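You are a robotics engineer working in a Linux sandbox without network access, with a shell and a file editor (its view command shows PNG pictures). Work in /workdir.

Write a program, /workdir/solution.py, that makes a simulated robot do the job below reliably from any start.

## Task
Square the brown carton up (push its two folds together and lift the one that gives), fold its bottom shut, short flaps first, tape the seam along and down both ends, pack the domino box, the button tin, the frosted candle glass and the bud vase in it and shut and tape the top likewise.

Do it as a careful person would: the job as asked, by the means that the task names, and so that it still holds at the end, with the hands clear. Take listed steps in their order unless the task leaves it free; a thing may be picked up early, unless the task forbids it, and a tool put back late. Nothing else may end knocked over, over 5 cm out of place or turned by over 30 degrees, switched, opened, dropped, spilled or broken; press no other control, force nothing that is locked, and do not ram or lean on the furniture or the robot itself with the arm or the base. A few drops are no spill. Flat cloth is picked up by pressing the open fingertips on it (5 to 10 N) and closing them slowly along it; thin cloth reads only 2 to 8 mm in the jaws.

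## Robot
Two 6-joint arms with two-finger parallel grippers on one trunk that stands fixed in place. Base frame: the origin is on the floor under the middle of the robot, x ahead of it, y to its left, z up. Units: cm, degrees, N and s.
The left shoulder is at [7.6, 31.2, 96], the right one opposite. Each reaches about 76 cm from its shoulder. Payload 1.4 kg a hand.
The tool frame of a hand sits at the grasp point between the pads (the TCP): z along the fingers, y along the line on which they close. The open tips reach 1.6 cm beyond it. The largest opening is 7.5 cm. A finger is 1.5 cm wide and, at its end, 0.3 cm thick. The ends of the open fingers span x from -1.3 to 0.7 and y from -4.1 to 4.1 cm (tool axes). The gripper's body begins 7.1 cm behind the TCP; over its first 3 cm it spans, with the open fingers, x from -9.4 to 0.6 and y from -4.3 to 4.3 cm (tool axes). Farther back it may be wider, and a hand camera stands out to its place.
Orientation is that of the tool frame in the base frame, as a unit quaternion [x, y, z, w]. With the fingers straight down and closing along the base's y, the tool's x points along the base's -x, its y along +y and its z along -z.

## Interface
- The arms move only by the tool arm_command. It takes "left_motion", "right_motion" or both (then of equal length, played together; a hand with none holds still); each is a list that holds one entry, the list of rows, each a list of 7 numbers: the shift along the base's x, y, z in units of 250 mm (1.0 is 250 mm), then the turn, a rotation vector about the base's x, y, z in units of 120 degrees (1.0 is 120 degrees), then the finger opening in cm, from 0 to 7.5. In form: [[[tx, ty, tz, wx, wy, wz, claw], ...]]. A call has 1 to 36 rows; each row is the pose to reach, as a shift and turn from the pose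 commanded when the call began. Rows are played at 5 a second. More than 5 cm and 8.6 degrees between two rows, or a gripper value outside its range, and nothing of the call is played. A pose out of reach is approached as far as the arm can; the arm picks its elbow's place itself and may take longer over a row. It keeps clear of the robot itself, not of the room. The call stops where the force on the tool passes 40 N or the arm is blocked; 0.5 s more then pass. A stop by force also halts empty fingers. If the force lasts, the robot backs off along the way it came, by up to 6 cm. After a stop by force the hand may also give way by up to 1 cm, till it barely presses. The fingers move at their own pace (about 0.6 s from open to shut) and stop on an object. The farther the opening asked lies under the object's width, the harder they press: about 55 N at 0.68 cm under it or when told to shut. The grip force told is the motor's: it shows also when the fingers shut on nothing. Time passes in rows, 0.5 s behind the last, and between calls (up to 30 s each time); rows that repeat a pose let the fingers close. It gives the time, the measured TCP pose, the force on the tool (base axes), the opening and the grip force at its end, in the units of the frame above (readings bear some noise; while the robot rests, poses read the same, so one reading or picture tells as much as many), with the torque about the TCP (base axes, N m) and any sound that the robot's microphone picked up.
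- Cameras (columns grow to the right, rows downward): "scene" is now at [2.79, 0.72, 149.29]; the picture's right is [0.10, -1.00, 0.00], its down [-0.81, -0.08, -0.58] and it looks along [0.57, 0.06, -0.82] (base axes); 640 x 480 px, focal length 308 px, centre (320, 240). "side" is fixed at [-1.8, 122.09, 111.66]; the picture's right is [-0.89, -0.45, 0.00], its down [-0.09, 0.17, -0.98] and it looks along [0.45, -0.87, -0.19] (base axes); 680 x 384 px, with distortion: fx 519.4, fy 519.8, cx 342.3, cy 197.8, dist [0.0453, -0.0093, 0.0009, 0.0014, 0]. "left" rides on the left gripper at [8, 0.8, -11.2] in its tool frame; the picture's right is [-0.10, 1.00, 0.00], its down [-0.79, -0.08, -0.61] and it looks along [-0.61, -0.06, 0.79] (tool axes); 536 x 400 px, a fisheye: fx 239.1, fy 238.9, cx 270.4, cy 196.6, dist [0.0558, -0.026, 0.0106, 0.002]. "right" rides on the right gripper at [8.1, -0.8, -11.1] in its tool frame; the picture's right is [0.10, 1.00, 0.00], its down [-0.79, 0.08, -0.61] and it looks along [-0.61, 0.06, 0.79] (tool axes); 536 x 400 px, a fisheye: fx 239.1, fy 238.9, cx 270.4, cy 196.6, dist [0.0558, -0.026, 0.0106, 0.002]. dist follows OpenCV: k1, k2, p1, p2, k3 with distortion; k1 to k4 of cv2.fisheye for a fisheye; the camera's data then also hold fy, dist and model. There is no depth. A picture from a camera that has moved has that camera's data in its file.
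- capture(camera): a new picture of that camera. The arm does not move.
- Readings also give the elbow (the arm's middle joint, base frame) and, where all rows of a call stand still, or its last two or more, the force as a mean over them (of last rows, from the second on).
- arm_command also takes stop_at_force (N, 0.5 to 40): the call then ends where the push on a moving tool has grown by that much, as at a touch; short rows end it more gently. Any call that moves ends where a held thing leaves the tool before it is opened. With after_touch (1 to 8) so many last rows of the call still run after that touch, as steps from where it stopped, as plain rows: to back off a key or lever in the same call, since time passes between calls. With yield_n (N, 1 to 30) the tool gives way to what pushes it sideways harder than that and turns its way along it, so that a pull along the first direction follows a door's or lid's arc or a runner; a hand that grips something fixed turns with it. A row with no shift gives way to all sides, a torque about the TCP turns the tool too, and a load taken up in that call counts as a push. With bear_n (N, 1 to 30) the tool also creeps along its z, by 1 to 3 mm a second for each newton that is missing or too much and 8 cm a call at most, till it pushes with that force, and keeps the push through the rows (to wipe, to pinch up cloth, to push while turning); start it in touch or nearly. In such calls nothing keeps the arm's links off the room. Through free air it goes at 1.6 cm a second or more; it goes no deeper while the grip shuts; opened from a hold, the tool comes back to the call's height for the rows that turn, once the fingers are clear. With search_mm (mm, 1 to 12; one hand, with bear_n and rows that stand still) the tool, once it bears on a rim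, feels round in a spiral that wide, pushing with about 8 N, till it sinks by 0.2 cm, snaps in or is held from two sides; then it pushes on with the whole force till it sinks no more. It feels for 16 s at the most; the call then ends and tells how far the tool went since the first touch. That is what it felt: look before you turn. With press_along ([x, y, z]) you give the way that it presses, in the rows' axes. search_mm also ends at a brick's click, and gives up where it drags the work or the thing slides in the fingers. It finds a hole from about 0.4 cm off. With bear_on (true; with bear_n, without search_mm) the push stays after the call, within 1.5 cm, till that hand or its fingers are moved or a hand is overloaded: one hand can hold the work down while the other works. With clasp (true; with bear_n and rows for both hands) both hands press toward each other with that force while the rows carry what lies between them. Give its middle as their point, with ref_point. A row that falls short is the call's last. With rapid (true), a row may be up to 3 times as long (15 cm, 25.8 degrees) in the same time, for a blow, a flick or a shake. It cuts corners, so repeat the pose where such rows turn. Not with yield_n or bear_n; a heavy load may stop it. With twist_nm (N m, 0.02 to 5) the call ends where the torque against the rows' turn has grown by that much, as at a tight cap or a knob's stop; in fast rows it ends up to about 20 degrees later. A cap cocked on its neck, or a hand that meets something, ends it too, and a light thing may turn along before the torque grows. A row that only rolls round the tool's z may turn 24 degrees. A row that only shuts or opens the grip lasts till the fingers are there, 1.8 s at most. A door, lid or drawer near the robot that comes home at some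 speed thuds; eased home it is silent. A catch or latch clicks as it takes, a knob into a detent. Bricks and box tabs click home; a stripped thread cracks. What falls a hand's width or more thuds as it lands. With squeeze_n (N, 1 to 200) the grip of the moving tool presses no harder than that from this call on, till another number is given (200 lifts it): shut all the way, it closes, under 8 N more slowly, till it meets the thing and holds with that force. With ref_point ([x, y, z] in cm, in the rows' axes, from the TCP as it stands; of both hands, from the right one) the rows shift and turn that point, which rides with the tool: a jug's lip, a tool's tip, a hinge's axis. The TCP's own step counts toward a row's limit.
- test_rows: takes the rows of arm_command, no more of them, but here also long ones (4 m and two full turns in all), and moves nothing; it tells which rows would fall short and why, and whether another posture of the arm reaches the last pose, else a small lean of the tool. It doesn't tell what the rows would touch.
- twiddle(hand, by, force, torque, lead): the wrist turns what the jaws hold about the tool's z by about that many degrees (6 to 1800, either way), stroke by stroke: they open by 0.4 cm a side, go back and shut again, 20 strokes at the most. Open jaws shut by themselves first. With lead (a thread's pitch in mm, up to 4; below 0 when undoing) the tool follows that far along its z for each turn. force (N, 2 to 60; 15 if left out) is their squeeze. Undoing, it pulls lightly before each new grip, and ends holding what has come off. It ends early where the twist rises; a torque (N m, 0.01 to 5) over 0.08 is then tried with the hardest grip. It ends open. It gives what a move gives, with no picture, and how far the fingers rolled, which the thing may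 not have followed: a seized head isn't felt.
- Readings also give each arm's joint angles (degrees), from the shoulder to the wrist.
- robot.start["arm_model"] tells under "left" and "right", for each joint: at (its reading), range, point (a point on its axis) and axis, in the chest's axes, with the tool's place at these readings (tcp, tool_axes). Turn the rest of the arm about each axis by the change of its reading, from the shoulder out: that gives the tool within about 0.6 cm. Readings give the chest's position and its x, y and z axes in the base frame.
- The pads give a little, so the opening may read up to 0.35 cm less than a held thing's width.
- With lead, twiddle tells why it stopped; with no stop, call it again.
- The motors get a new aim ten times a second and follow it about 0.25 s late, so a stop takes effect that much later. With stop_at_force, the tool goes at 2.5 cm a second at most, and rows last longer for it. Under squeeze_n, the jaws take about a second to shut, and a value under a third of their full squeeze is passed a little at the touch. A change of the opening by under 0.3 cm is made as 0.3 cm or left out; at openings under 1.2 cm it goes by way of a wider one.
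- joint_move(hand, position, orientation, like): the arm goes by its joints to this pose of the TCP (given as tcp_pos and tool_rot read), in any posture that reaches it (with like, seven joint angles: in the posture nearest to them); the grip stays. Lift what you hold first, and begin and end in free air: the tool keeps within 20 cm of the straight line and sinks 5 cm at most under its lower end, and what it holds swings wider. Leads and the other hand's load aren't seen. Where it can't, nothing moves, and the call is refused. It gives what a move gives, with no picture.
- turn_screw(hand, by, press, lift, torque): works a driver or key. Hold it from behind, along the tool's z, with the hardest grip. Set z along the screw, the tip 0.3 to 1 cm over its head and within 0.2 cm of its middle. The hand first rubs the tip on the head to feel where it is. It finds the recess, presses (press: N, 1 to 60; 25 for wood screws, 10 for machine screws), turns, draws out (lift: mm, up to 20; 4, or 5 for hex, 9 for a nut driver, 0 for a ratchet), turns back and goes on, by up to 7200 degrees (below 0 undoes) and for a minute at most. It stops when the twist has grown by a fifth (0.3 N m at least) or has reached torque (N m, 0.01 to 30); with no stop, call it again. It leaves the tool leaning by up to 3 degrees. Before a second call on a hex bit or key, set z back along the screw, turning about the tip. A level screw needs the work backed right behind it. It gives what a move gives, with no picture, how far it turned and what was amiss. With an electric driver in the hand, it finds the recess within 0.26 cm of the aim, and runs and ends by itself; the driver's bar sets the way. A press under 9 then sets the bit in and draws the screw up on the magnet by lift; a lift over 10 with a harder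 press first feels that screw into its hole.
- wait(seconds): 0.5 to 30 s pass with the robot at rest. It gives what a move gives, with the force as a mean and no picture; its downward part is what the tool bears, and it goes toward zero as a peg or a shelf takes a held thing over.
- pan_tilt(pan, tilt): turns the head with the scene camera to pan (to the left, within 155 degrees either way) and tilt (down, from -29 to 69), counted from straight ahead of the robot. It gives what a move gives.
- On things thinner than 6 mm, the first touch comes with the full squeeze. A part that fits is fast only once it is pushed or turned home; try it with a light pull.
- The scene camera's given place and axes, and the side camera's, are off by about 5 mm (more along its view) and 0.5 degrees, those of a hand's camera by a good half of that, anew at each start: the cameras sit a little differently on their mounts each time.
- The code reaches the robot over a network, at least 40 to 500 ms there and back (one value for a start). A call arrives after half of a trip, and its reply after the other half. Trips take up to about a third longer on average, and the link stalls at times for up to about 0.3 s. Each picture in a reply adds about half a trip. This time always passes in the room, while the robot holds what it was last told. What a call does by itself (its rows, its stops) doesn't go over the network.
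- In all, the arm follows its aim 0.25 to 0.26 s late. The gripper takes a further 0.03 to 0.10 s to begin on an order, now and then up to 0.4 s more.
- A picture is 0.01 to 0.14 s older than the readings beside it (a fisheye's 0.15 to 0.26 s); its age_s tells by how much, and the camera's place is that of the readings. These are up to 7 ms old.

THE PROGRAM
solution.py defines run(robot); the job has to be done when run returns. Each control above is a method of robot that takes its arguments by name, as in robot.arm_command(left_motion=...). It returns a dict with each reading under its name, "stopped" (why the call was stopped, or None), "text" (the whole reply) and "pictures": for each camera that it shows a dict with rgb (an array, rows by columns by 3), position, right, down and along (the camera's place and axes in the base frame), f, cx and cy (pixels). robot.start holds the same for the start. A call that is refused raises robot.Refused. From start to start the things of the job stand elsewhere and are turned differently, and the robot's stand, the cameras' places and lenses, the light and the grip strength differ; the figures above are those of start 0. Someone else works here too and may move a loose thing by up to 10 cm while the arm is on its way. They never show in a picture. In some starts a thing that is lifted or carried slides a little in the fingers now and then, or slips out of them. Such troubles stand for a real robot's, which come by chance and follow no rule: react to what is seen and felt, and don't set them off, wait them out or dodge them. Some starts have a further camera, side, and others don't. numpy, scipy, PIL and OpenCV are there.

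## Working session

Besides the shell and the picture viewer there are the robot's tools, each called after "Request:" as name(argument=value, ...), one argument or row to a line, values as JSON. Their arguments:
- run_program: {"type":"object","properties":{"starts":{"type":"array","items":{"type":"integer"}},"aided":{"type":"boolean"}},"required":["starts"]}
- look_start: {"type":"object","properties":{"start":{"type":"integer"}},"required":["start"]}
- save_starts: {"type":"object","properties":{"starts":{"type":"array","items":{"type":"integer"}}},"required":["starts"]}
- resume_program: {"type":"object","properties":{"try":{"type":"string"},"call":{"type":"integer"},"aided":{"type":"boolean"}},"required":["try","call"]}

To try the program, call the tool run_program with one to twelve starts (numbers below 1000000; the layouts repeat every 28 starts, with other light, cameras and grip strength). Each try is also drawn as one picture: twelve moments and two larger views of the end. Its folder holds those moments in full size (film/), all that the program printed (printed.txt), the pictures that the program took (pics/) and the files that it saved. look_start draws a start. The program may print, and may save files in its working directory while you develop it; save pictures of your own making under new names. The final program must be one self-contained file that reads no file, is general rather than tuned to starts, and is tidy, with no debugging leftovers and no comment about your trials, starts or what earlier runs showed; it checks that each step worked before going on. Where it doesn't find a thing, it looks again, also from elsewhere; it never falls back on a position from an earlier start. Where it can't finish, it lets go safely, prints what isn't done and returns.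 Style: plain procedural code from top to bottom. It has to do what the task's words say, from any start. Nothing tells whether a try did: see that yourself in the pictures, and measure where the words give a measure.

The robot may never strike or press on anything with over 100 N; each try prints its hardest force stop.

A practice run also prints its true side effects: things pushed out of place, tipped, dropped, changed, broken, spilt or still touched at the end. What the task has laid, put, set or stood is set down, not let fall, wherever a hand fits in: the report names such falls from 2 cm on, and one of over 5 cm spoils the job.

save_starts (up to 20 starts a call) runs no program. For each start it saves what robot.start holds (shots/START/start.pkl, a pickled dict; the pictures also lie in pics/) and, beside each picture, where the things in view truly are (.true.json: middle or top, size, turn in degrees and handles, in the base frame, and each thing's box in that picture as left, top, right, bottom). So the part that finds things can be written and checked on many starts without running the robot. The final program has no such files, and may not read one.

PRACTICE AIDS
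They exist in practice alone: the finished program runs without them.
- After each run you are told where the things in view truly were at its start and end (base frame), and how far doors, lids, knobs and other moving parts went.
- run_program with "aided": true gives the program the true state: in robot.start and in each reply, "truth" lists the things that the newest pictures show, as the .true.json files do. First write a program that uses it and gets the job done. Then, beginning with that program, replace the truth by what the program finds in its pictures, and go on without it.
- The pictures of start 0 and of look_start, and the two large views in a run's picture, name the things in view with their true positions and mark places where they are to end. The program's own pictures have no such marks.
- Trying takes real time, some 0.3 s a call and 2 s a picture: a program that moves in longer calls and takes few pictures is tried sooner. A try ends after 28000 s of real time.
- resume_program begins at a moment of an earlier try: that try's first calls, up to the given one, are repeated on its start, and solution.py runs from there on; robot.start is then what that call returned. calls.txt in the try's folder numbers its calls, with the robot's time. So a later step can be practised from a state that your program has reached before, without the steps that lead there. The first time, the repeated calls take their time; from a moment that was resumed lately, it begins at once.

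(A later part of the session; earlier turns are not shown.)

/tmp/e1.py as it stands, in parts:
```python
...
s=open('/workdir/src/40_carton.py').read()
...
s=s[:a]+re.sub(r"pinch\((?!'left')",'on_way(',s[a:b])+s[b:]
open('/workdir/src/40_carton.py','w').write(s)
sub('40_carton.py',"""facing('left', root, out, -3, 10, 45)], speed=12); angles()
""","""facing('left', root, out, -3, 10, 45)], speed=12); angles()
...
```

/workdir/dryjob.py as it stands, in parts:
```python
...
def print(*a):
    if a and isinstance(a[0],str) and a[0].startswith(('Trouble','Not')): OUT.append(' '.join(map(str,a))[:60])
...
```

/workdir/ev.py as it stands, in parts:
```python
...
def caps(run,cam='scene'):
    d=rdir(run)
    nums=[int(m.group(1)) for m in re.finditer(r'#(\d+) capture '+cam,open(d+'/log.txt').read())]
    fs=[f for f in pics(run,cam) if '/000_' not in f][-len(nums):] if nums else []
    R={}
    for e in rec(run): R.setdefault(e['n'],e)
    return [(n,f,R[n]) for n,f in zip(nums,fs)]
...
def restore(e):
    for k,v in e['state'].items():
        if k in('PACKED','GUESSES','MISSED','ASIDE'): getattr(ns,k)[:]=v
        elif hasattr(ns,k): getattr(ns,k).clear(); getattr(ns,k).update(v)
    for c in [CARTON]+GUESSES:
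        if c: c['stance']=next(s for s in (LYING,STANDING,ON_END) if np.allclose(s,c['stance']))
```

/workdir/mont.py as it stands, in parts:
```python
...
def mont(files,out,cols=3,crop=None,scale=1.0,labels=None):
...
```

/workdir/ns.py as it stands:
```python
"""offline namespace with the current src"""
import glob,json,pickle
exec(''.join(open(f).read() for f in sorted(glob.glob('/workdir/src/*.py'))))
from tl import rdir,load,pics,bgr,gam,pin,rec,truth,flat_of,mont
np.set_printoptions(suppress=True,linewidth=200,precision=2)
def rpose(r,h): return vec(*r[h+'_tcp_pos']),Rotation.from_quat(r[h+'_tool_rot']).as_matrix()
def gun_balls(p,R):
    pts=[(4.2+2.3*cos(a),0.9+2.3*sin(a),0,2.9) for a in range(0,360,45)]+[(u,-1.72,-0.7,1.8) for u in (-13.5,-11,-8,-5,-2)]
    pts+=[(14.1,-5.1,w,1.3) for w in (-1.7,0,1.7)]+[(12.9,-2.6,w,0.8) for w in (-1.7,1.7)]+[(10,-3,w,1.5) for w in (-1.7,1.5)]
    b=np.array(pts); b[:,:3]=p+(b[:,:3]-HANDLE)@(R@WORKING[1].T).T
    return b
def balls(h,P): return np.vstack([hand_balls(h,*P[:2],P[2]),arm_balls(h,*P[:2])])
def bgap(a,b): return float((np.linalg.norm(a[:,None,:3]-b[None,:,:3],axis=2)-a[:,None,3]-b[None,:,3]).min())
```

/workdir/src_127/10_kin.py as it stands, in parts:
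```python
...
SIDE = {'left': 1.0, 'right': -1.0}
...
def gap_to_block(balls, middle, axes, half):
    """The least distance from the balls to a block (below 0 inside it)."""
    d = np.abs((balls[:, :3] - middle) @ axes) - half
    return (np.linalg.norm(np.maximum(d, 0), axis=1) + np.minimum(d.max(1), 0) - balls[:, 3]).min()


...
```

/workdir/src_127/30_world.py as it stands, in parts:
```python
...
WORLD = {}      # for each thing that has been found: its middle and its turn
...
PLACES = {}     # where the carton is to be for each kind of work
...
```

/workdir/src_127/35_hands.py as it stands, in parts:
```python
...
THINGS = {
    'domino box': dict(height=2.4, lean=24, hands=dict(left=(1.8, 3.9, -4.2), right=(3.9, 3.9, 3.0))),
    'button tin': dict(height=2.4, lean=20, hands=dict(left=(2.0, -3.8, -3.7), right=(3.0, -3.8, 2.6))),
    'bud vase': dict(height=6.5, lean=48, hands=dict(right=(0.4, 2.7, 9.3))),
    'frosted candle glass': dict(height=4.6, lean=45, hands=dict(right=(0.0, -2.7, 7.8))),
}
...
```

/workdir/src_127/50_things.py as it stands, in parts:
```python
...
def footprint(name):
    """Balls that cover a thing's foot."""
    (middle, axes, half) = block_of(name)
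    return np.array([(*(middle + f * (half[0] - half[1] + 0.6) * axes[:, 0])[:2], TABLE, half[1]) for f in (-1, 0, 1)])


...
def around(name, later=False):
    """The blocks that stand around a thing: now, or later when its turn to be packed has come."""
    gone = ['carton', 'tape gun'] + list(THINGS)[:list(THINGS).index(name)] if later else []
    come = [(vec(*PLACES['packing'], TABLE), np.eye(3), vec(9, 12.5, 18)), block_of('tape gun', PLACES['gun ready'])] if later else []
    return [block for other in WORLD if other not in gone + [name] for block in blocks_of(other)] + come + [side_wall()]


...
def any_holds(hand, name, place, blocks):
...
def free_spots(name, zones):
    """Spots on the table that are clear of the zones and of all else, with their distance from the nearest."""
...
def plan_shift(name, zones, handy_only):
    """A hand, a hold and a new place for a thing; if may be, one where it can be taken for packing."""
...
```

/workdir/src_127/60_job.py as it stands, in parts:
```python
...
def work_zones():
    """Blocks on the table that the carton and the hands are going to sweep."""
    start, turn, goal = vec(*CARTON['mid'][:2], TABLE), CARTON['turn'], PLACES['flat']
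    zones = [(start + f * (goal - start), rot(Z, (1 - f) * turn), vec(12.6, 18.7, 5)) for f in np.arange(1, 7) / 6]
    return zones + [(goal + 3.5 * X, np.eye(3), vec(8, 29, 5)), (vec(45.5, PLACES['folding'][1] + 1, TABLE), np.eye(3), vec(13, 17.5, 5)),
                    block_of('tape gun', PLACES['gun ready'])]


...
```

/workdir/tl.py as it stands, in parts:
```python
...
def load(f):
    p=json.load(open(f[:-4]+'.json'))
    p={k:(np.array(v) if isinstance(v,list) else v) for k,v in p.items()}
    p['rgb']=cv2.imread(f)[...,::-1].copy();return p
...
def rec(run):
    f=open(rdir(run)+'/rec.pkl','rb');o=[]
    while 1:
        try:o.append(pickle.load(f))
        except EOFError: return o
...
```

View /workdir/v/a.png

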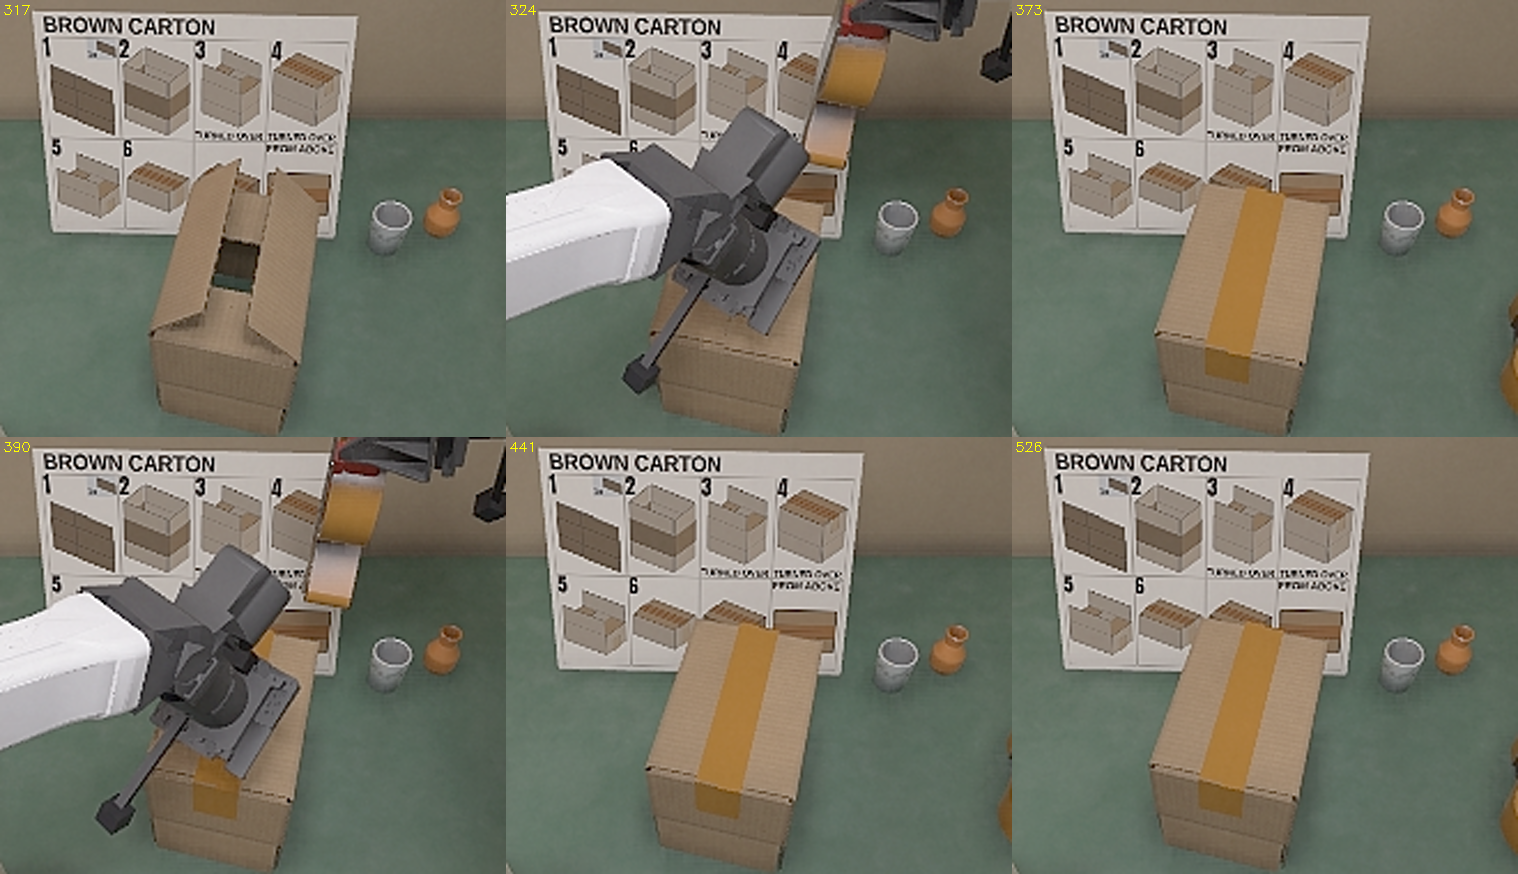

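```bash
cd /workdir && awk '/MARK 7/{f=1} f' runs/127_start38/log.txt | cut -c1-200 | head -70
```

```text
MARK 7 prepare domino box 106 t=164
#107 capture scene
    look box [0.6, -0.6] 1; tin [0.7, -0.5] -4; vase [0.4, -0.6]; glass [0.1, -0.5]; tall [0.7, -0.4] -2; short [0.7, -0.3] 2; gun [0.2, -0.3] -0
plan domino box ('left', (180, 52, 0, 0, 0), (array([61., 37.]), np.float64(-197.74680538727466)))
#108 t=170 | L [69.5 21.  79.5] e[-0.5 -0.3 -0.9] r[-0.  1. -0.] F[-0.  1.  1.] g7.50  
#109 capture left
hand sees domino box 7.4 [ 0.4 -0.1  0. ] 0.0 [0.1 0.  0.1]
#110 t=171 | L [69.9 21.  79.9] e[-0.1 -0.4 -0.2] r[-0.  0. -0.] F[-0.  1.  0.] g7.50  
#111 capture left
hand sees domino box 7.5 [0. 0. 0.] 0.8 [0. 0. 0.]
#112 t=173 | L [69.7 21.1 75.9] e[-0.3 -0.2 -0.5] r[-0.  1. -0.] F[-0.  1.  1.] g7.50  
#113 t=175 | L [70.  21.1 76.1] e[-0.  -0.2 -0.3] r[-0.  0. -0.] F[-1.  1.  1.] g4.86  
width domino box 48.6
    domino box c=[69.3, 21.6, 75.7] y=159.0 t=0
#114 t=176 | L [70.  20.9 79.2] e[ 0.  -0.4 -0.2] r[-1. -0. -0.] F[-1.  1.  1.] g4.85  
#115 t=178 | L [ 68.6  21.2 100.8] e[ 0.6 -0.4 -0.2] r[-1. -1. -0.] F[-3.  1.  1.] g4.85  
#116 t=181 | L [60.5 37.3 85. ] e[-0.5  0.3 -0.4] r[-0.  1.  0.] F[ 1. -0. -0.] g4.85  
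#117 t=182 | L [60.8 37.3 80.1] e[-0.2  0.3 -0.3] r[0. 1. 0.] F[ 0. -0.  0.] g4.85  
#118 t=184 | L [60.9 37.3 76. ] e[-0.1  0.3 -0.1] r[0. 0. 0.] F[ 1. -0. -0.] g4.85  
#119 t=185 | L [61.  37.4 76. ] e[-0.   0.4 -0.1] r[ 0. -0.  0.] F[ 0. -0. -0.] g4.85  
#120 t=186 | L [61.  37.3 76. ] e[ 0.   0.3 -0.1] r[ 0. -0. -0.] F[-0. -0.  0.] g7.50  
#121 t=187 | L [60.8 37.2 78.8] e[-0.2  0.2 -0.3] r[ 0.  0. -0.] F[-0. -0.  1.] g7.50  
#122 t=189 | L [ 61.3  37.4 101.4] e[0.3 0.4 0.4] r[ 1. -2. -0.] F[-1. -0. -0.] g7.50  
#123 t=192 | L [ 30.2  42.  106.4] e[0.2 0.  0.4] r[ 0. -1. -0.] F[ 0.  0. -2.] g7.50  
MARK 7 prepare domino box 123 t=192
#124 capture scene
    look box [0.6, -0.4] 2; tin [0.7, -0.5] -4; vase [0.4, -0.6]; glass [0.1, -0.5]; tall [0.7, -0.4] -4; short [0.7, -0.3] 2; gun [0.2, -0.3] -0
MARK 8 prepare button tin 124 t=192
#125 capture scene
    look box [0.6, -0.5] 2; tin [0.7, -0.5] -5; vase [0.4, -0.6]; glass [0.1, -0.5]; tall [0.7, -0.4] -2; short [0.7, -0.3] 2; gun [0.2, -0.3] -0
plan button tin None
plan bud vase ('right', (15, 60, 0, 0, 0), (array([ 67., -20.]), np.float64(-5.690059825013963)))
#126 t=198 | R [71.4 -8.5 83.3] e[-0.4  0.2 -0.9] r[-0.  1.  0.] F[-1. -0.  1.] g7.49  
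#127 capture right
hand sees bud vase 7.7 [1.3 0.2 0. ] 0.0 [ 0.2 -0.2  0.4]
#128 t=199 | R [71.9 -8.3 83.9] e[ 0.   0.5 -0.2] r[ 0. -0.  0.] F[-2. -1.  1.] g7.49  
#129 capture right
hand sees bud vase 7.6 [0.9 0.1 0. ] 0.0 [ 0.1 -0.1  0.3]
#130 t=200 | R [71.7 -8.5 80.4] e[-0.2  0.3 -0.3] r[-0.  0. -0.] F[-0. -0.  1.] g7.49  
#131 t=203 | R [71.9 -8.5 80.6] e[ 0.   0.3 -0.2] r[ 0. -0. -0.] F[-2. -1.  1.] g2.81  
width bud vase 28.1
    bud vase c=[71.3, -7.8, 77.7] y=105.0 t=2
#132 t=205 | R [71.9 -8.5 84. ] e[0.  0.3 0.2] r[ 0. -0. -0.] F[ 0.  0. -0.] g2.81  
#133 t=207 | R [ 67.1 -10.1 101.5] e[-0.1  0.2  0.5] r[ 0. -1. -0.] F[ 0.  0. -1.] g2.79  
#134 t=209 | R [ 66.5 -20.3  88.8] e[-0.5 -0.3 -0.7] r[-0.  2. -0.] F[ 2.  0. -0.] g2.79  
#135 t=210 | R [ 66.8 -20.3  84.4] e[-0.2 -0.3 -0.1] r[-0.  1.  0.] F[ 1.  0. -1.] g2.77  
#136 t=212 | R [ 67.2 -20.2  80.7] e[ 0.2 -0.2  0.5] r[-0. -1.  0.] F[ 1.  0. -1.] g2.77  
#137 t=213 | R [ 67.1 -20.2  80.5] e[ 0.1 -0.2  0.1] r[-0. -0.  0.] F[ 0.  0. -0.] g2.77  
#138 t=214 | R [ 67.1 -20.1  80.5] e[ 0.1 -0.1  0.1] r[ 0. -0.  0.] F[ 0. -0. -0.] g7.47  
#139 t=215 | R [ 66.9 -20.1  83.3] e[-0.1 -0.1 -0.1] r[0. 0. 1.] F[ 1. -0. -0.] g7.47  
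#140 t=217 | R [ 67.2 -20.2 101.6] e[ 0.2 -0.2  0.6] r[ 0. -1.  0.] F[ 0. -0. -1.] g7.47  
#141 t=220 | R [ 30.2 -42.  106.1] e[0.2 0.  0.1] r[-0. -0. -0.] F[-0. -0. -0.] g7.47  
MARK 8 prepare button tin 141 t=220
#142 capture scene
    look box [0.6, -0.5] 2; tin [0.7, -0.5] -4; vase [0.3, -0.6]; glass [0.1, -0.5]; tall [0.7, -0.4] -2; short [0.7, -0.3] 2; gun [0.2, -0.3] -0
plan button tin None
draw button tin ('left', array([[-0.5,  0.4,  0.8],
       [ 0.2,  0.9, -0.3],
       [-0.8, -0. , -0.6]]), array([-5.2, 19.3,  0. ]))
#143 t=234 | L [69.6  1.8 79.7] e[-0.5 -0.1 -0.6] r[ 0.  1. -0.] F[ 1. -0.  0.] g0.00  
#144 t=237 | L [70.   1.5 78.8] e[ 2.3 -1.5  4.9] r[-3. -7. -0.] F[ 2. -1. -5.] g0.00  
#145 t=242 | L [63.3 21.6 75.5] e[ 0.9 -1.   1. ] r[-1. -3. -2.] F[-3.  2.  1.] g0.00  
#146 t=243 | L [64.9 21.2 79.1] e[ 0.   0.  -0.2] r[ 0. -0. -0.] F[-1.  0.  1.] g0.00  
#147 t=244 | L [65.1 21.2 82.4] e[ 0.2 -0.   0.1] r[ 0. -1. -0.] F[-1.  0.  0.] g0.00  
#148 t=246 | L [ 65.3  21.1 101.6] e[ 0.4 -0.1  0.6] r[-0. -2. -0.] F[-1.  0. -0.] g0.00  
#149 t=249 | L [ 29.8  41.8 106.2] e[-0.2 -0.2  0.2] r[0. 0. 0.] F[ 1.  0. -1.] g7.50  
MARK 8 prepare button tin 149 t=249
#150 capture scene
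    look box [0.6, -0.5] 2; tin [0.6, -0.5] -3; vase [0.3, -0.6]; glass [0.1, -0.5]; tall [0.7, -0.3] -3; short [0.7, -0.3] 2; gun [0.2, -0.3] -0
plan button tin None
```

```bash
cd /workdir && grep -v '^#' runs/127_start25/log.txt | cut -c1-220 | head -90
```

```text
MARK 1 survey  0 t=0
flat 0.9 0.3 18.5
    look box [-0.9, -1.2] 0; tin [-0.8, -1.5] -2; vase [-0.4, -0.4]; glass [-1.0, -0.2]; tall [-0.5, -1.0] -4; short [-0.5, -1.2] -4; gun [-0.6, -0.0] 0
MARK 2 calibrate  3 t=4
    see 8091/0.91 (1) [ 50.9 -11.4  74.3] turn 9.9 shear -88.7 flaps [0.0, 0.0, 0.0, 0.0]
calibrate 1023 [0.6 2. ] [ 0.3  0.  -0.6 -0.3 -0.3  0.7 -0.4  0.1  0.   0.2  0.1 -0.1  0.1 -0.  -0.1] [ 0.2  0.3  0.3  1.   1.4 -4.4  0.5 -0.2  0.2 -0.  -0.2  0.1  0.1  0.1 -0. ] [ 0.   0.  -0.   0.   0.   0.  -0.  -0.  
MARK 3 lay_out  55 t=90
    see 8124/0.92 (1) [ 51.4 -11.3  74.3] turn 10.1 shear -88.7 flaps [0.0, 0.0, 0.0, 0.0] ERR [ 0.1 -0.8 -0.3] 1.0 max 1.0
    look box [-0.5, -1.0] 1; tin [-0.3, -1.2] 4; vase [-0.1, -0.3]; glass [-0.4, -0.2]; tall [-0.1, -0.8] -3; short [-0.1, -1.0] -2; gun [-0.2, -0.0] 0
{'flat': array([ 48. , -14.3,  74. ]), 'folding': array([42. , -3.5]), 'packing': array([43. , -3.5]), 'bottom': array([46.,  0.]), 'top': array([45. ,  0.2]), 'gun aside': (array([ 49.1, -50.8]), 5), 'gun ready': (array
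MARK 4 move_gun gun aside 57 t=90
    look box [-0.5, -1.0] 1; tin [-0.3, -1.2] 2; vase [-0.1, -0.3]; glass [-0.4, -0.2]; tall [-0.1, -0.8] -4; short [-0.1, -1.0] -2; gun [-0.2, -0.0] 1
hand sees tape gun 7.8 [ 0.1 -0.6  0. ] 0.0 [ 0.1 -0.6 -0. ]
hand sees tape gun 7.8 [ 0.  -0.8  0. ] 0.0 [ 0.1 -0.8  0. ]
width tape gun 21.8
    red tape gun c=[54.8, -45.7, 76.9] y=6.0 t=0
MARK 4 move_gun gun aside 72 t=115
    look box [-0.5, -1.0] 1; tin [-0.3, -1.2] -2; vase [0.0, -0.3]; glass [-0.4, -0.2]; tall [0.0, -0.7] -4; short [-0.1, -1.0] -2; gun [0.0, 0.1] 0
MARK 5 make_room  73 t=115
    see 8112/0.92 (1) [ 51.4 -11.2  74.3] turn 9.7 shear -88.7 flaps [0.0, 0.0, 0.0, 0.0] ERR [ 0.  -0.7 -0.3] 0.3 max 0.9
     wall 2.0 bot - 0 - -0
    look box [-0.5, -1.0] 1; tin [-0.3, -1.2] -2; vase [-0.1, -0.3]; glass [-0.5, -0.2]; tall [0.0, -0.7] -4; short [-0.1, -1.0] -2; gun [-0.1, 0.1] 0
plan bud vase ('right', (90, 35, 0, 0, 0), (array([ 67., -38.]), np.float64(-122.47155917659238)))
hand sees bud vase 7.5 [ 0.4 -0.7  0. ] 0.0 [ 0.4 -0.3 -0.4]
hand sees bud vase 7.4 [-0.1 -0.6  0. ] 0.0 [-0.1 -0.2 -0.3]
width bud vase 27.5
    bud vase c=[41.1, -33.1, 77.7] y=114.0 t=1
MARK 5 make_room  91 t=146
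    see 8128/0.98 (1) [ 51.4 -11.2  74.3] turn 10.1 shear -88.7 flaps [0.0, 0.0, 0.0, 0.0] ERR [ 0.1 -0.7 -0.3] 0.7 max 0.9
     wall 2.0 bot - 0 - -0
    look box [-0.5, -1.0] 1; tin [-0.3, -1.3] -2; vase [-0.3, -0.3]; glass [-0.4, -0.2]; tall [-0.1, -0.8] -4; short [-0.1, -1.0] -2; gun [0.0, 0.1] 0
plan frosted candle glass None
MARK 6 place_flat  93 t=146
    see 8120/0.97 (1) [ 51.4 -11.2  74.3] turn 9.9 shear -88.7 flaps [0.0, 0.0, 0.0, 0.0] ERR [ 0.1 -0.7 -0.3] 0.5 max 0.9
     wall 2.0 bot - 0 - -0
MARK 6 place_flat  105 t=167
    see 8573/0.97 8576/0.97 (2) [ 48.5 -14.4  74.3] turn 0.9 shear -88.7 flaps [0.0, 0.0, 0.0, 0.0] ERR [ 0.2 -0.8 -0.3] 0.4 max 1.0
     wall 2.0 bot - 0 - -0 [ 48.4 -13.7  74.7] -89.2
MARK 7 prepare domino box 106 t=167
    look box [-0.5, -1.0] 1; tin [-0.3, -1.3] -1; vase UNSEEN [-0.3, -0.2]; glass [-0.5, -0.2]; tall [-0.1, -0.8] -3; short [-0.1, -1.0] -2; gun [-0.1, 0.1] 0
plan domino box ('left', (0, 52, 3.5, 12, 0), (array([61., 25.]), np.float64(-30.194428907734807)))
hand sees domino box 7.7 [1.2 0.2 0. ] -0.8 [1.  0.5 0.2]
hand sees domino box 7.3 [0.8 0.7 0. ] 0.0 [ 0.9  0.5 -0.1]
width domino box 49.6
    domino box c=[65.0, 23.7, 75.7] y=114.0 t=0
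MARK 7 prepare domino box 123 t=194
    look box [-0.5, -0.9] 2; tin [-0.4, -1.2] -6; vase UNSEEN [-0.3, -0.2]; glass [-0.5, -0.2]; tall [0.1, -0.7] -8; short [-0.1, -1.0] -4; gun [0.0, 0.1] 0
MARK 8 prepare button tin 124 t=194
    look box [-0.5, -0.9] 2; tin [-0.4, -1.2] -2; vase UNSEEN [-0.3, -0.2]; glass [-0.5, -0.2]; tall [0.1, -0.7] -8; short [-0.1, -1.0] -0; gun [-0.1, 0.1] 0
MARK 9 prepare bud vase 125 t=194
    look box [-0.5, -0.9] 2; tin [-0.2, -1.2] -3; vase UNSEEN [-0.3, -0.2]; glass [-0.5, -0.2]; tall [0.1, -0.7] -8; short [-0.1, -1.0] -1; gun [0.0, 0.1] 0
    look box [-0.3, -0.8] 2; tin [-0.2, -1.0] -2; vase UNSEEN [-0.3, -0.2]; glass [-0.2, -0.2]; tall [0.2, -0.5] -6; short [0.0, -0.9] 3; gun [0.0, 0.2] -1
    look box [-0.6, -1.0] 2; tin [-0.4, -1.3] -4; vase UNSEEN [-0.3, -0.2]; glass [-0.7, -0.2]; tall [0.0, -0.8] -6; short [-0.1, -1.1] -1; gun [-0.4, 0.1] -1
    look box UNSEEN [-0.6, -1.0] 2; tin UNSEEN [-0.4, -1.3] -4; vase UNSEEN [-0.3, -0.2]; glass UNSEEN [-0.7, -0.2]; tall UNSEEN [0.0, -0.8] -6; short UNSEEN [-0.1, -1.1] -1; gun UNSEEN ?
    look box UNSEEN [-0.6, -1.0] 2; tin UNSEEN [-0.4, -1.3] -4; vase UNSEEN [-0.3, -0.2]; glass UNSEEN [-0.7, -0.2]; tall UNSEEN ?; short UNSEEN [-0.1, -1.1] -1; gun UNSEEN ?
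IN 
Trouble: not found: bud vase
MARK 9 prepare bud vase 144 t=221
    look box [-0.3, -0.9] 2; tin [-0.4, -1.3] -4; vase UNSEEN [-0.3, -0.2]; glass [-0.4, -0.2]; tall [0.1, -0.7] -8; short [0.0, -0.9] -0; gun [0.0, 0.1] -1
    look box [-0.3, -0.8] 2; tin [-0.4, -1.0] -2; vase UNSEEN [-0.3, -0.2]; glass [-0.2, -0.2]; tall [0.2, -0.5] -6; short [0.0, -0.8] 1; gun [0.0, 0.2] -1
    look box [-0.7, -0.9] 2; tin [-0.4, -1.4] -4; vase UNSEEN [-0.3, -0.2]; glass [-0.7, -0.2]; tall [0.0, -0.8] -6; short [-0.2, -1.1] -2; gun [-0.2, -0.0] -1
    look box UNSEEN [-0.7, -0.9] 2; tin UNSEEN [-0.4, -1.4] -4; vase UNSEEN [-0.3, -0.2]; glass UNSEEN [-0.7, -0.2]; tall UNSEEN [0.0, -0.8] -6; short UNSEEN [-0.2, -1.1] -2; gun UNSEEN [-0.2, -0.0] -1
    look box UNSEEN [-0.7, -0.9] 2; tin UNSEEN [-0.4, -1.4] -4; vase UNSEEN [-0.3, -0.2]; glass UNSEEN [-0.7, -0.2]; tall UNSEEN ?; short UNSEEN [-0.2, -1.1] -2; gun UNSEEN ?
IN 
Trouble: not found: bud vase
MARK 9 prepare bud vase 163 t=248
    look box [-0.5, -0.9] 2; tin [-0.2, -1.4] 2; vase UNSEEN [-0.3, -0.2]; glass [-0.5, -0.2]; tall [0.1, -0.6] -9; short [-0.1, -1.0] -2; gun [-0.1, 0.1] -1
    look box [-0.3, -0.8] 2; tin [-0.2, -1.0] 2; vase UNSEEN [-0.3, -0.2]; glass [-0.2, -0.2]; tall [0.1, -0.6] -4; short [-0.1, -1.0] -2; gun [0.1, 0.1] -1
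    look box [-0.6, -1.0] 2; tin [-0.4, -1.4] -2; vase UNSEEN [-0.3, -0.2]; glass [-0.6, -0.2]; tall [-0.1, -0.8] -4; short [-0.2, -1.1] -2; gun [-0.3, -0.0] -1
    look box UNSEEN [-0.6, -1.0] 2; tin UNSEEN [-0.4, -1.4] -2; vase UNSEEN [-0.3, -0.2]; glass UNSEEN [-0.6, -0.2]; tall UNSEEN [-0.1, -0.8] -4; short UNSEEN [-0.2, -1.1] -2; gun UNSEEN [-0.3, -0.0] -1
    look box UNSEEN [-0.6, -1.0] 2; tin UNSEEN [-0.4, -1.4] -2; vase UNSEEN [-0.3, -0.2]; glass UNSEEN [-0.6, -0.2]; tall UNSEEN ?; short UNSEEN [-0.2, -1.1] -2; gun UNSEEN ?
IN 
Trouble: not found: bud vase
MARK 9 prepare bud vase 182 t=275
    look box [-0.5, -0.9] 2; tin [-0.4, -1.4] -2; vase UNSEEN [-0.3, -0.2]; glass [-0.4, -0.2]; tall [0.1, -0.7] -9; short [-0.1, -1.0] -2; gun [-0.1, 0.1] -1
    look box [-0.2, -0.8] 2; tin [-0.3, -1.0] -1; vase UNSEEN [-0.3, -0.2]; glass [-0.2, -0.2]; tall [0.2, -0.5] -6; short [0.1, -0.8] 0; gun [0.0, 0.2] -1
    look box [-0.7, -0.9] 3; tin [-0.3, -1.4] -4; vase UNSEEN [-0.3, -0.2]; glass [-0.6, -0.2]; tall [0.0, -0.8] -6; short [-0.1, -1.1] -2; gun [-0.2, -0.0] 0
    look box UNSEEN [-0.7, -0.9] 3; tin UNSEEN [-0.3, -1.4] -4; vase UNSEEN [-0.3, -0.2]; glass UNSEEN [-0.6, -0.2]; tall UNSEEN [0.0, -0.8] -6; short UNSEEN [-0.1, -1.1] -2; gun UNSEEN [-0.2, -0.0] 0
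    look box UNSEEN [-0.7, -0.9] 3; tin UNSEEN [-0.3, -1.4] -4; vase UNSEEN [-0.3, -0.2]; glass UNSEEN [-0.6, -0.2]; tall UNSEEN ?; short UNSEEN [-0.1, -1.1] -2; gun UNSEEN ?
IN 
Trouble: not found: bud vase
MARK 9 prepare bud vase 201 t=301
    look box [-0.5, -0.9] 2; tin [-0.3, -1.4] -1; vase UNSEEN [-0.3, -0.2]; glass [-0.4, -0.2]; tall [0.1, -0.7] -8; short [-0.1, -1.0] -2; gun [0.0, -0.0] -1
    look box [-0.2, -0.8] 2; tin [-0.2, -1.0] -2; vase UNSEEN [-0.3, -0.2]; glass [-0.2, -0.2]; tall [0.2, -0.5] -4; short [0.0, -0.8] -0; gun [0.0, 0.2] 0
    look box [-0.7, -0.9] 2; tin [-0.5, -1.4] -3; vase UNSEEN [-0.3, -0.2]; glass [-0.7, -0.2]; tall [0.0, -0.8] -8; short [-0.2, -1.1] -1; gun [-0.1, -0.0] 0
    look box UNSEEN [-0.7, -0.9] 2; tin UNSEEN [-0.5, -1.4] -3; vase UNSEEN [-0.3, -0.2]; glass UNSEEN [-0.7, -0.2]; tall UNSEEN [0.0, -0.8] -8; short UNSEEN [-0.2, -1.1] -1; gun UNSEEN [-0.1, -0.0] 0
    look box UNSEEN [-0.7, -0.9] 2; tin UNSEEN [-0.5, -1.4] -3; vase UNSEEN [-0.3, -0.2]; glass UNSEEN [-0.7, -0.2]; tall UNSEEN ?; short UNSEEN [-0.2, -1.1] -1; gun UNSEEN ?
IN 
Trouble: not found: bud vase
MARK 9 prepare bud vase 220 t=328
```

```bash
cd /workdir && cat ev.py && cat > t28.py <<'E'
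from ev import *
import sys
run=sys.argv[1]; x0,x1,y0,y1,s=map(float,sys.argv[2].split(',')); want=list(map(int,sys.argv[3:])); ims=[];L=[]
for n,f,e in caps(run):
    if n in want:
        a=gam(bgr(load(f)['rgb']),0.7)[int(y0):int(y1),int(x0):int(x1)]; ims.append(cv2.resize(a,None,fx=s,fy=s,interpolation=cv2.INTER_CUBIC)); L.append(str(n))
mont(ims,'v/a.png',2 if len(ims)<5 else 3,labels=L)
E
grep -n capture runs/127_start25/log.txt | awk -F: '{print $2}' | sed -n '18,45p' | tr '\n' ' '; ./py t28.py 127_start25 200,560,130,330,2 57 74 93 107
```

```text
import ns,re; from ns import *
def caps(run,cam='scene'):
    d=rdir(run)
    nums=[int(m.group(1)) for m in re.finditer(r'#(\d+) capture '+cam,open(d+'/log.txt').read())]
    fs=[f for f in pics(run,cam) if '/000_' not in f][-len(nums):] if nums else []
    R={}
    for e in rec(run): R.setdefault(e['n'],e)
    return [(n,f,R[n]) for n,f in zip(nums,fs)]
def draw(raw,p,best,size=300):
    P=carton_panels(best)[0]; q=project(p,P.reshape(-1,3)); c=(q.min(0)+q.max(0))/2; h=max(np.ptp(q,axis=0))/2+14; k=size/2/h
    a=cv2.warpAffine(gam(bgr(raw['rgb']),0.75),np.column_stack([np.eye(2),h-c])*k,(size,size),flags=cv2.INTER_CUBIC)
    m=P.mean(1); v=dict(p,tints=a,f=p['f']*k,cx=(p['cx']-c[0]+h)*k,cy=(p['cy']-c[1]+h)*k)
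    lab=paint(v,P[np.argsort(m[:,2]-np.linalg.norm(m-p['position'],axis=1))])
    a[:-1,:-1][(lab[1:,:-1]!=lab[:-1,:-1])|(lab[:-1,1:]!=lab[:-1,:-1])]=(255,0,0)
    return a
def restore(e):
    for k,v in e['state'].items():
        if k in('PACKED','GUESSES','MISSED','ASIDE'): getattr(ns,k)[:]=v
        elif hasattr(ns,k): getattr(ns,k).clear(); getattr(ns,k).update(v)
    for c in [CARTON]+GUESSES:
        if c: c['stance']=next(s for s in (LYING,STANDING,ON_END) if np.allclose(s,c['stance']))
#51 capture right #54 capture right #56 capture scene #57 capture scene #58 capture scene #60 capture right #62 capture right #73 capture scene #74 capture scene #75 capture scene #77 capture right #79 capture right #92 capture scene #93 capture scene #94 capture scene #106 capture scene #107 capture scene #109 capture left #111 capture left #124 capture scene #125 capture scene #126 capture scene #129 capture scene #133 capture scene #137 capture left #141 capture right #145 capture scene #148 capture scene 
```

View /workdir/v/a.png

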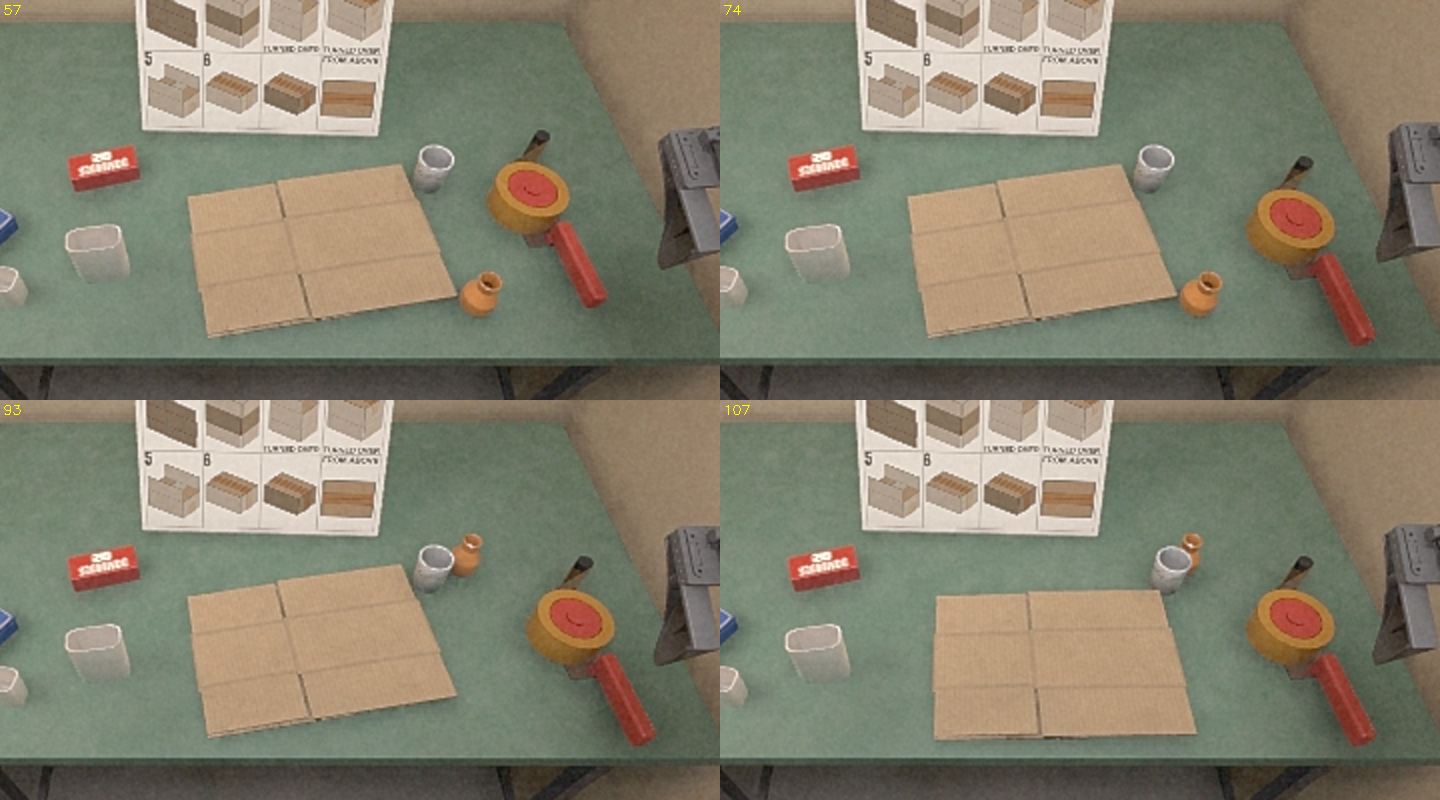

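```bash
cd /workdir && cat ns.py | head -40; cat dryjob.py; cat > t29.py <<'E'
from ev import *
import sys
run=sys.argv[1]; n=int(sys.argv[2]); name=[k for k in THINGS if sys.argv[3] in k][0]
e=[e for e in rec(run) if e['n']==n][0]; restore(e)
print({k:(v[0][:2].round(1).tolist(),round(float(v[1]))) for k,v in WORLD.items()}, PLACES)
zones=work_zones()
print([(k,round(min(gap_to_block(footprint(k), *z) for z in zones),1)) for k in THINGS])
sp=free_spots(name,zones); print([(round(g,1),s.tolist()) for g,s in sp if s[1]<0])
for h in SIDE: print(h,any_holds(h,name,WORLD[name],around(name))[:4])
print(plan_shift(name,zones,False))
E
./py t29.py 127_start25 75 vase; ./py t29.py 127_start25 75 glass;  ./py t29.py 127_start25 93 glass
```

```text
"""offline namespace with the current src"""
import glob,json,pickle
exec(''.join(open(f).read() for f in sorted(glob.glob('/workdir/src/*.py'))))
from tl import rdir,load,pics,bgr,gam,pin,rec,truth,flat_of,mont
np.set_printoptions(suppress=True,linewidth=200,precision=2)
def rpose(r,h): return vec(*r[h+'_tcp_pos']),Rotation.from_quat(r[h+'_tool_rot']).as_matrix()
def gun_balls(p,R):
    pts=[(4.2+2.3*cos(a),0.9+2.3*sin(a),0,2.9) for a in range(0,360,45)]+[(u,-1.72,-0.7,1.8) for u in (-13.5,-11,-8,-5,-2)]
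    pts+=[(14.1,-5.1,w,1.3) for w in (-1.7,0,1.7)]+[(12.9,-2.6,w,0.8) for w in (-1.7,1.7)]+[(10,-3,w,1.5) for w in (-1.7,1.5)]
    b=np.array(pts); b[:,:3]=p+(b[:,:3]-HANDLE)@(R@WORKING[1].T).T
    return b
def balls(h,P): return np.vstack([hand_balls(h,*P[:2],P[2]),arm_balls(h,*P[:2])])
def bgap(a,b): return float((np.linalg.norm(a[:,None,:3]-b[None,:,:3],axis=2)-a[:,None,3]-b[None,:,3]).min())
exec(open('/workdir/dry.py').read())
import time
OUT=[]; EDG={}
def dev_begin(r): pass
def call(*a,**k): pass
def look(): pass
def look_for(*a): EDGES.update(EDG)
def calibrate(): return True
def seen_aside(*a): return 0*Z
def grip(hand,w,f=30):
    AIM[hand]=(*AIM[hand][:2],w); return max(w,0.3)
def opening(hand): return AIM[hand][2] or (HANDLING[CUR[0]][0] if CUR[0] else 0.3)
def tape_missing(*a): return 0
def withdraw(): OUT.append('WITHDRAW')
def print(*a):
    if a and isinstance(a[0],str) and a[0].startswith(('Trouble','Not')): OUT.append(' '.join(map(str,a))[:60])
import pickle; LEAF=pickle.load(open('/workdir/leaf.pkl','rb'))
def see_carton():
    CARTON.update(GUESSES[-1] if GUESSES else {}); GUESSES.clear(); st=CARTON['stance']
    z=TABLE+(0.4 if abs(CARTON['shear'])>80 else 7.6 if st is LYING else 11.35 if st is ON_END else 5.2 if CARTON['shut'] else 12.6)
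    CARTON['mid']=vec(*CARTON['mid'][:2],z)
    WORLD['carton']=(CARTON['mid'],CARTON['turn']); SIZE['carton']=(25.2,37.4,1.0) if abs(CARTON['shear'])>80 else (15.7,22.7,17.8)
    return CARTON['mid'],rot(Z,CARTON['turn'])
def picture(c): return None
def fit_carton(pic,start): return 1,1,start
def roller_astray(*a): return 0*Z
def tips(h): return AIM[h][0]
CUR=[None]
def wrapf(n):
    f=globals()[n]
    def g(*a,**k):
        OUT.append(n[:2]+':'+CUR[0][:4] if n=='set_down' else 'draw:'+a[0][:4] if n=='draw_nearer' else 'drag')
        return f(*a,**k)
    globals()[n]=g
for n in ('set_down','draw_nearer','drag'): wrapf(n)
_take=take
def take(hand,name,p,R):
    CUR[0]=name; return _take(hand,name,p,R)
_move=move
def move(*a,**k):
    n=len(TRACK); r=_move(*a,**k)
    fs=inspect.stack(0)
    for i in range(n,len(TRACK)):
        t=list(TRACK[i]); t[0]=[f.function for f in fs[1:6]]; t[5]=[fs[1].lineno]; t.append(CUR[0]); TRACK[i]=t
    return r
def audit():
    o={}
    def put(k,v,t):
        k=(k,[f for f in t[0] if f not in('go','squeeze','grip','rise','pinch')][0])
        if v<o.get(k,(99,))[0]: o[k]=(v,t[5][0])
    for t in TRACK[::1]:
        tag,A,dev,W,held,line,cur=t
        B={h:allballs(h,A[h]) for h in SIDE}
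        gunwork=any(f in tag for f in('move_gun','seal')) or held
        if held and 'tape' in tag: B['right']=np.vstack([B['right'],gun_balls(*A['right'][:2])])
        b=np.vstack(list(B.values())); low=b[b[:,2]-b[:,3]<96]
        if dev>17 and 'put_in' not in tag or dev>20: put('dev',-dev,t)
        if min(room(h,*A[h][:2]) for h in SIDE)<1: put('room',min(room(h,*A[h][:2]) for h in SIDE),t)
        if len(low):
          for n,(m,yw) in W.items():
            if n==cur and any(f in tag for f in('take','set_down','put_in','rise','lower','let_go')) or 'draw_nearer' in tag and n in('button tin','domino box'): continue
            if n=='carton' and (not any(f in tag for f in('pack','seal')) or 'put_in' in tag or 'tape' in tag): continue
            if n=='tape gun':
                if not gunwork: put(n,bgap(low,gun_lying((m,yw))),t)
            elif n=='leaflet': put(n,gap_to_block(low,*block_of(n)),t)
            else: put(n,gap_to_block(low,vec(*m[:2],TABLE+SIZE[n][2]/2),rot(Z,yw),vec(*SIZE[n])/2),t)
        if np.linalg.norm(A['left'][0]-A['right'][0])<45: put('arms',bgap(B['left'],B['right'])+1.2,t)
        put('wall',(b[:,1]-b[:,3]).min()-EDGES['right']+3.3,t)
        put('trunk',min(gap_to_trunk(hand_balls(h,*A[h])) for h in SIDE)+1.9,t)
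    return ['%s/%s@%d %.1f'%(k[0][:9],k[1],l,v) for k,(v,l) in o.items() if v<1.5]
def setup(s):
    T=truth(s); c,yaw=flat_of(s)
    sh=T.get('tall shaker',{}).get('centre') or list(vec(*T['short shaker']['centre'])+(4,-14,0))
    d,e=round((sh[0]-31.5)/5)*5,round((sh[1]-26)/5)*5
    table(d,e); EDG.update(EDGES); reset(); OUT.clear()
    WORLD['leaflet']=LEAF[s]; PACKED.clear(); PLACES.clear(); TRIED.clear()
    for n in THINGS: WORLD[n]=(vec(*T[n]['centre']),0 if is_round(n) else T[n]['yaw'])
    A=rot(Z,yaw+90)
    CARTON.clear(); CARTON.update(mid=c-7.5*A[:,1],turn=yaw+90,shear=-FLAT,stance=LYING,shut=False,flaps=[0,0,0,0]); see_carton()
    return d,e
if __name__=='__main__':
  for s in map(int,sys.argv[1:]):
    de=setup(s); t=time.time()
    try: run(None); r='ok'
    except Trouble as x: r=str(x)
    _print(s,de,r,'%.0fs'%(time.time()-t),*[o for o in OUT if o!='se:tape'],'|',', '.join(audit()),flush=True)
{'leaflet': ([75.1, -3.6], 0), 'carton': ([51.4, -11.2], 10), 'tape gun': ([49.2, -50.5], 5), 'tall shaker': ([46.5, 20.3], 95), 'short shaker': ([42.4, 34.0], 77), 'bud vase': ([41.0, -33.4], 0), 'button tin': ([52.3, 39.0], 146), 'domino box': ([65.1, 22.6], -74), 'frosted candle glass': ([63.4, -30.7], 0)} {'flat': array([ 48. , -14.3,  74. ]), 'folding': array([42. , -3.5]), 'packing': array([43. , -3.5]), 'bottom': array([46.,  0.]), 'top': array([45. ,  0.2]), 'gun aside': (array([ 49.13, -50.82]), 5), 'gun ready': (array([ 46.95, -47.28]), 40), 'gun home': (array([ 54.69, -45.84]), np.float64(6.75))}
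[('domino box', np.float64(5.4)), ('button tin', np.float64(20.1)), ('bud vase', np.float64(-2.0)), ('frosted candle glass', np.float64(-2.6))]
[(np.float64(2.3), [67.0, -38.0])]
left []
right [(2.5, 'right', (90, 35, 0, 0, 0)), (2.5, 'right', (75, 35, 0, 0, 0)), (2.5, 'right', (60, 35, 0, 0, 0)), (2.5, 'right', (45, 35, 0, 0, 0))]
('right', (90, 35, 0, 0, 0), (array([ 67., -38.]), np.float64(-122.47155917659238)))
{'leaflet': ([75.1, -3.6], 0), 'carton': ([51.4, -11.2], 10), 'tape gun': ([49.2, -50.5], 5), 'tall shaker': ([46.5, 20.3], 95), 'short shaker': ([42.4, 34.0], 77), 'bud vase': ([41.0, -33.4], 0), 'button tin': ([52.3, 39.0], 146), 'domino box': ([65.1, 22.6], -74), 'frosted candle glass': ([63.4, -30.7], 0)} {'flat': array([ 48. , -14.3,  74. ]), 'folding': array([42. , -3.5]), 'packing': array([43. , -3.5]), 'bottom': array([46.,  0.]), 'top': array([45. ,  0.2]), 'gun aside': (array([ 49.13, -50.82]), 5), 'gun ready': (array([ 46.95, -47.28]), 40), 'gun home': (array([ 54.69, -45.84]), np.float64(6.75))}
[('domino box', np.float64(5.4)), ('button tin', np.float64(20.1)), ('bud vase', np.float64(-2.0)), ('frosted candle glass', np.float64(-2.6))]
[(np.float64(3.0), [67.0, -38.0]), (np.float64(2.9), [67.0, -35.0])]
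left []
right [(2.5, 'right', (-60, 35, 0, 0, 0)), (np.float64(2.4544186876403296), 'right', (-45, 35, 0, 0, 0)), (np.float64(2.417648070877436), 'right', (45, 35, 0, 0, 0)), (np.float64(2.417648070877436), 'right', (30, 35, 0, 0, 0))]
('right', (-60, 35, 0, 0, 0), (array([ 67., -35.]), np.float64(30.314100160497297)))
{'leaflet': ([75.1, -3.3], -2), 'carton': ([51.4, -11.2], 10), 'tape gun': ([49.1, -50.5], 5), 'tall shaker': ([46.5, 20.3], 95), 'short shaker': ([42.4, 34.0], 77), 'bud vase': ([67.0, -38.0], 0), 'button tin': ([52.3, 39.0], 145), 'domino box': ([65.1, 22.6], -74), 'frosted candle glass': ([63.3, -30.7], 0)} {'flat': array([ 48. , -14.3,  74. ]), 'folding': array([42. , -3.5]), 'packing': array([43. , -3.5]), 'bottom': array([46.,  0.]), 'top': array([45. ,  0.2]), 'gun aside': (array([ 49.13, -50.82]), 5), 'gun ready': (array([ 46.95, -47.28]), 40), 'gun home': (array([ 54.69, -45.84]), np.float64(6.75))}
[('domino box', np.float64(5.4)), ('button tin', np.float64(20.1)), ('bud vase', np.float64(3.1)), ('frosted candle glass', np.float64(-2.8))]
[]
left []
right [(2.5, 'right', (-60, 35, 0, 0, 0)), (np.float64(2.465180223058982), 'right', (-45, 35, 0, 0, 0)), (2.4, 'right', (-45, 45, 0, 0, 0)), (2.4, 'right', (-60, 45, 0, 0, 0))]
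None
```

```bash
cd /workdir && for f in $(grep -l -E '^draw .*\(' runs/1[12]*/log.txt); do echo "$f $(grep -c -E '^draw .*\(' $f)"; grep -A6 -E '^draw .*\(' $f | head -7 | cut -c1-130; done 2>/dev/null | head -120
```

```text
runs/113_start10/log.txt 1
draw button tin ('left', array([[-0.4, -0.6,  0.6],
       [-0.9,  0.3, -0.3],
       [-0. , -0.7, -0.7]]), array([-4.1, 15.5,  0. ]))
#412 t=872 | L [68.5  2.2 80. ] e[-0.3  0.2 -0.5] r[0. 1. 0.] F[ 1. -1. -0.] g0.00  
#413 t=876 | L [68.3  2.3 78.3] e[ 1.7 -0.8  4.1] r[-3. -5.  0.] F[ 3. -2. -6.] g0.00  
#414 t=880 | L [64.6 17.5 78.1] e[ 2.1 -1.5  3.4] r[-3. -6. -1.] F[-1.  2. -3.] g0.00  
#415 t=882 | L [65.  17.2 79.7] e[ 0.3 -0.3  0.2] r[-0. -1. -0.] F[-1.  1.  1.] g0.00  
runs/121_start35/log.txt 1
draw button tin ('left', array([[-0.4, -0.6,  0.6],
       [-0.9,  0.3, -0.3],
       [-0. , -0.7, -0.7]]), array([-3.1, 11.6,  0. ]))
#347 t=624 | L [69.2  1.  80.2] e[-0.1 -0.1 -0.2] r[0. 0. 0.] F[-0.  0.  0.] g0.00  
#348 t=626 | L [68.9  1.1 79. ] e[ 1.8 -1.   4.8] r[-3. -5.  0.] F[ 3. -2. -6.] g0.00  
#349 t=630 | L [66.5 12.4 79. ] e[ 2.6 -1.9  4.6] r[-4. -8. -2.] F[-1.  2. -4.] g0.00  
#350 t=631 | L [66.5 12.2 79.5] e[ 0.4 -0.4  0. ] r[-1. -1. -0.] F[-3.  2.  2.] g0.00  
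runs/121_start36/log.txt 1
draw button tin ('left', array([[-0.4, -0.7,  0.7],
       [-0.9,  0.3, -0.3],
       [-0. , -0.7, -0.7]]), array([-11.3,  11.3,   0. ]))
#55 t=103 | L [70.5  4.6 79.8] e[-0.3  0.2 -0.6] r[0. 1. 0.] F[-1.  0.  1.] g0.00  
#56 t=106 | L [70.8  4.5 79.2] e[ 2.4 -0.9  5.1] r[-3. -7.  0.] F[ 2. -2. -6.] g0.00  
#57 t=110 | L [60.  15.4 79.2] e[ 3.4 -1.5  4.5] r[ -4. -10.  -1.] F[-2.  2. -4.] g0.00  
#58 t=111 | L [59.9 15.3 79.7] e[ 0.5 -0.4  0.2] r[-1. -1. -0.] F[-3.  2.  2.] g0.00  
runs/127_start38/log.txt 5
draw button tin ('left', array([[-0.5,  0.4,  0.8],
       [ 0.2,  0.9, -0.3],
       [-0.8, -0. , -0.6]]), array([-5.2, 19.3,  0. ]))
#143 t=234 | L [69.6  1.8 79.7] e[-0.5 -0.1 -0.6] r[ 0.  1. -0.] F[ 1. -0.  0.] g0.00  
#144 t=237 | L [70.   1.5 78.8] e[ 2.3 -1.5  4.9] r[-3. -7. -0.] F[ 2. -1. -5.] g0.00  
#145 t=242 | L [63.3 21.6 75.5] e[ 0.9 -1.   1. ] r[-1. -3. -2.] F[-3.  2.  1.] g0.00  
#146 t=243 | L [64.9 21.2 79.1] e[ 0.   0.  -0.2] r[ 0. -0. -0.] F[-1.  0.  1.] g0.00  
```

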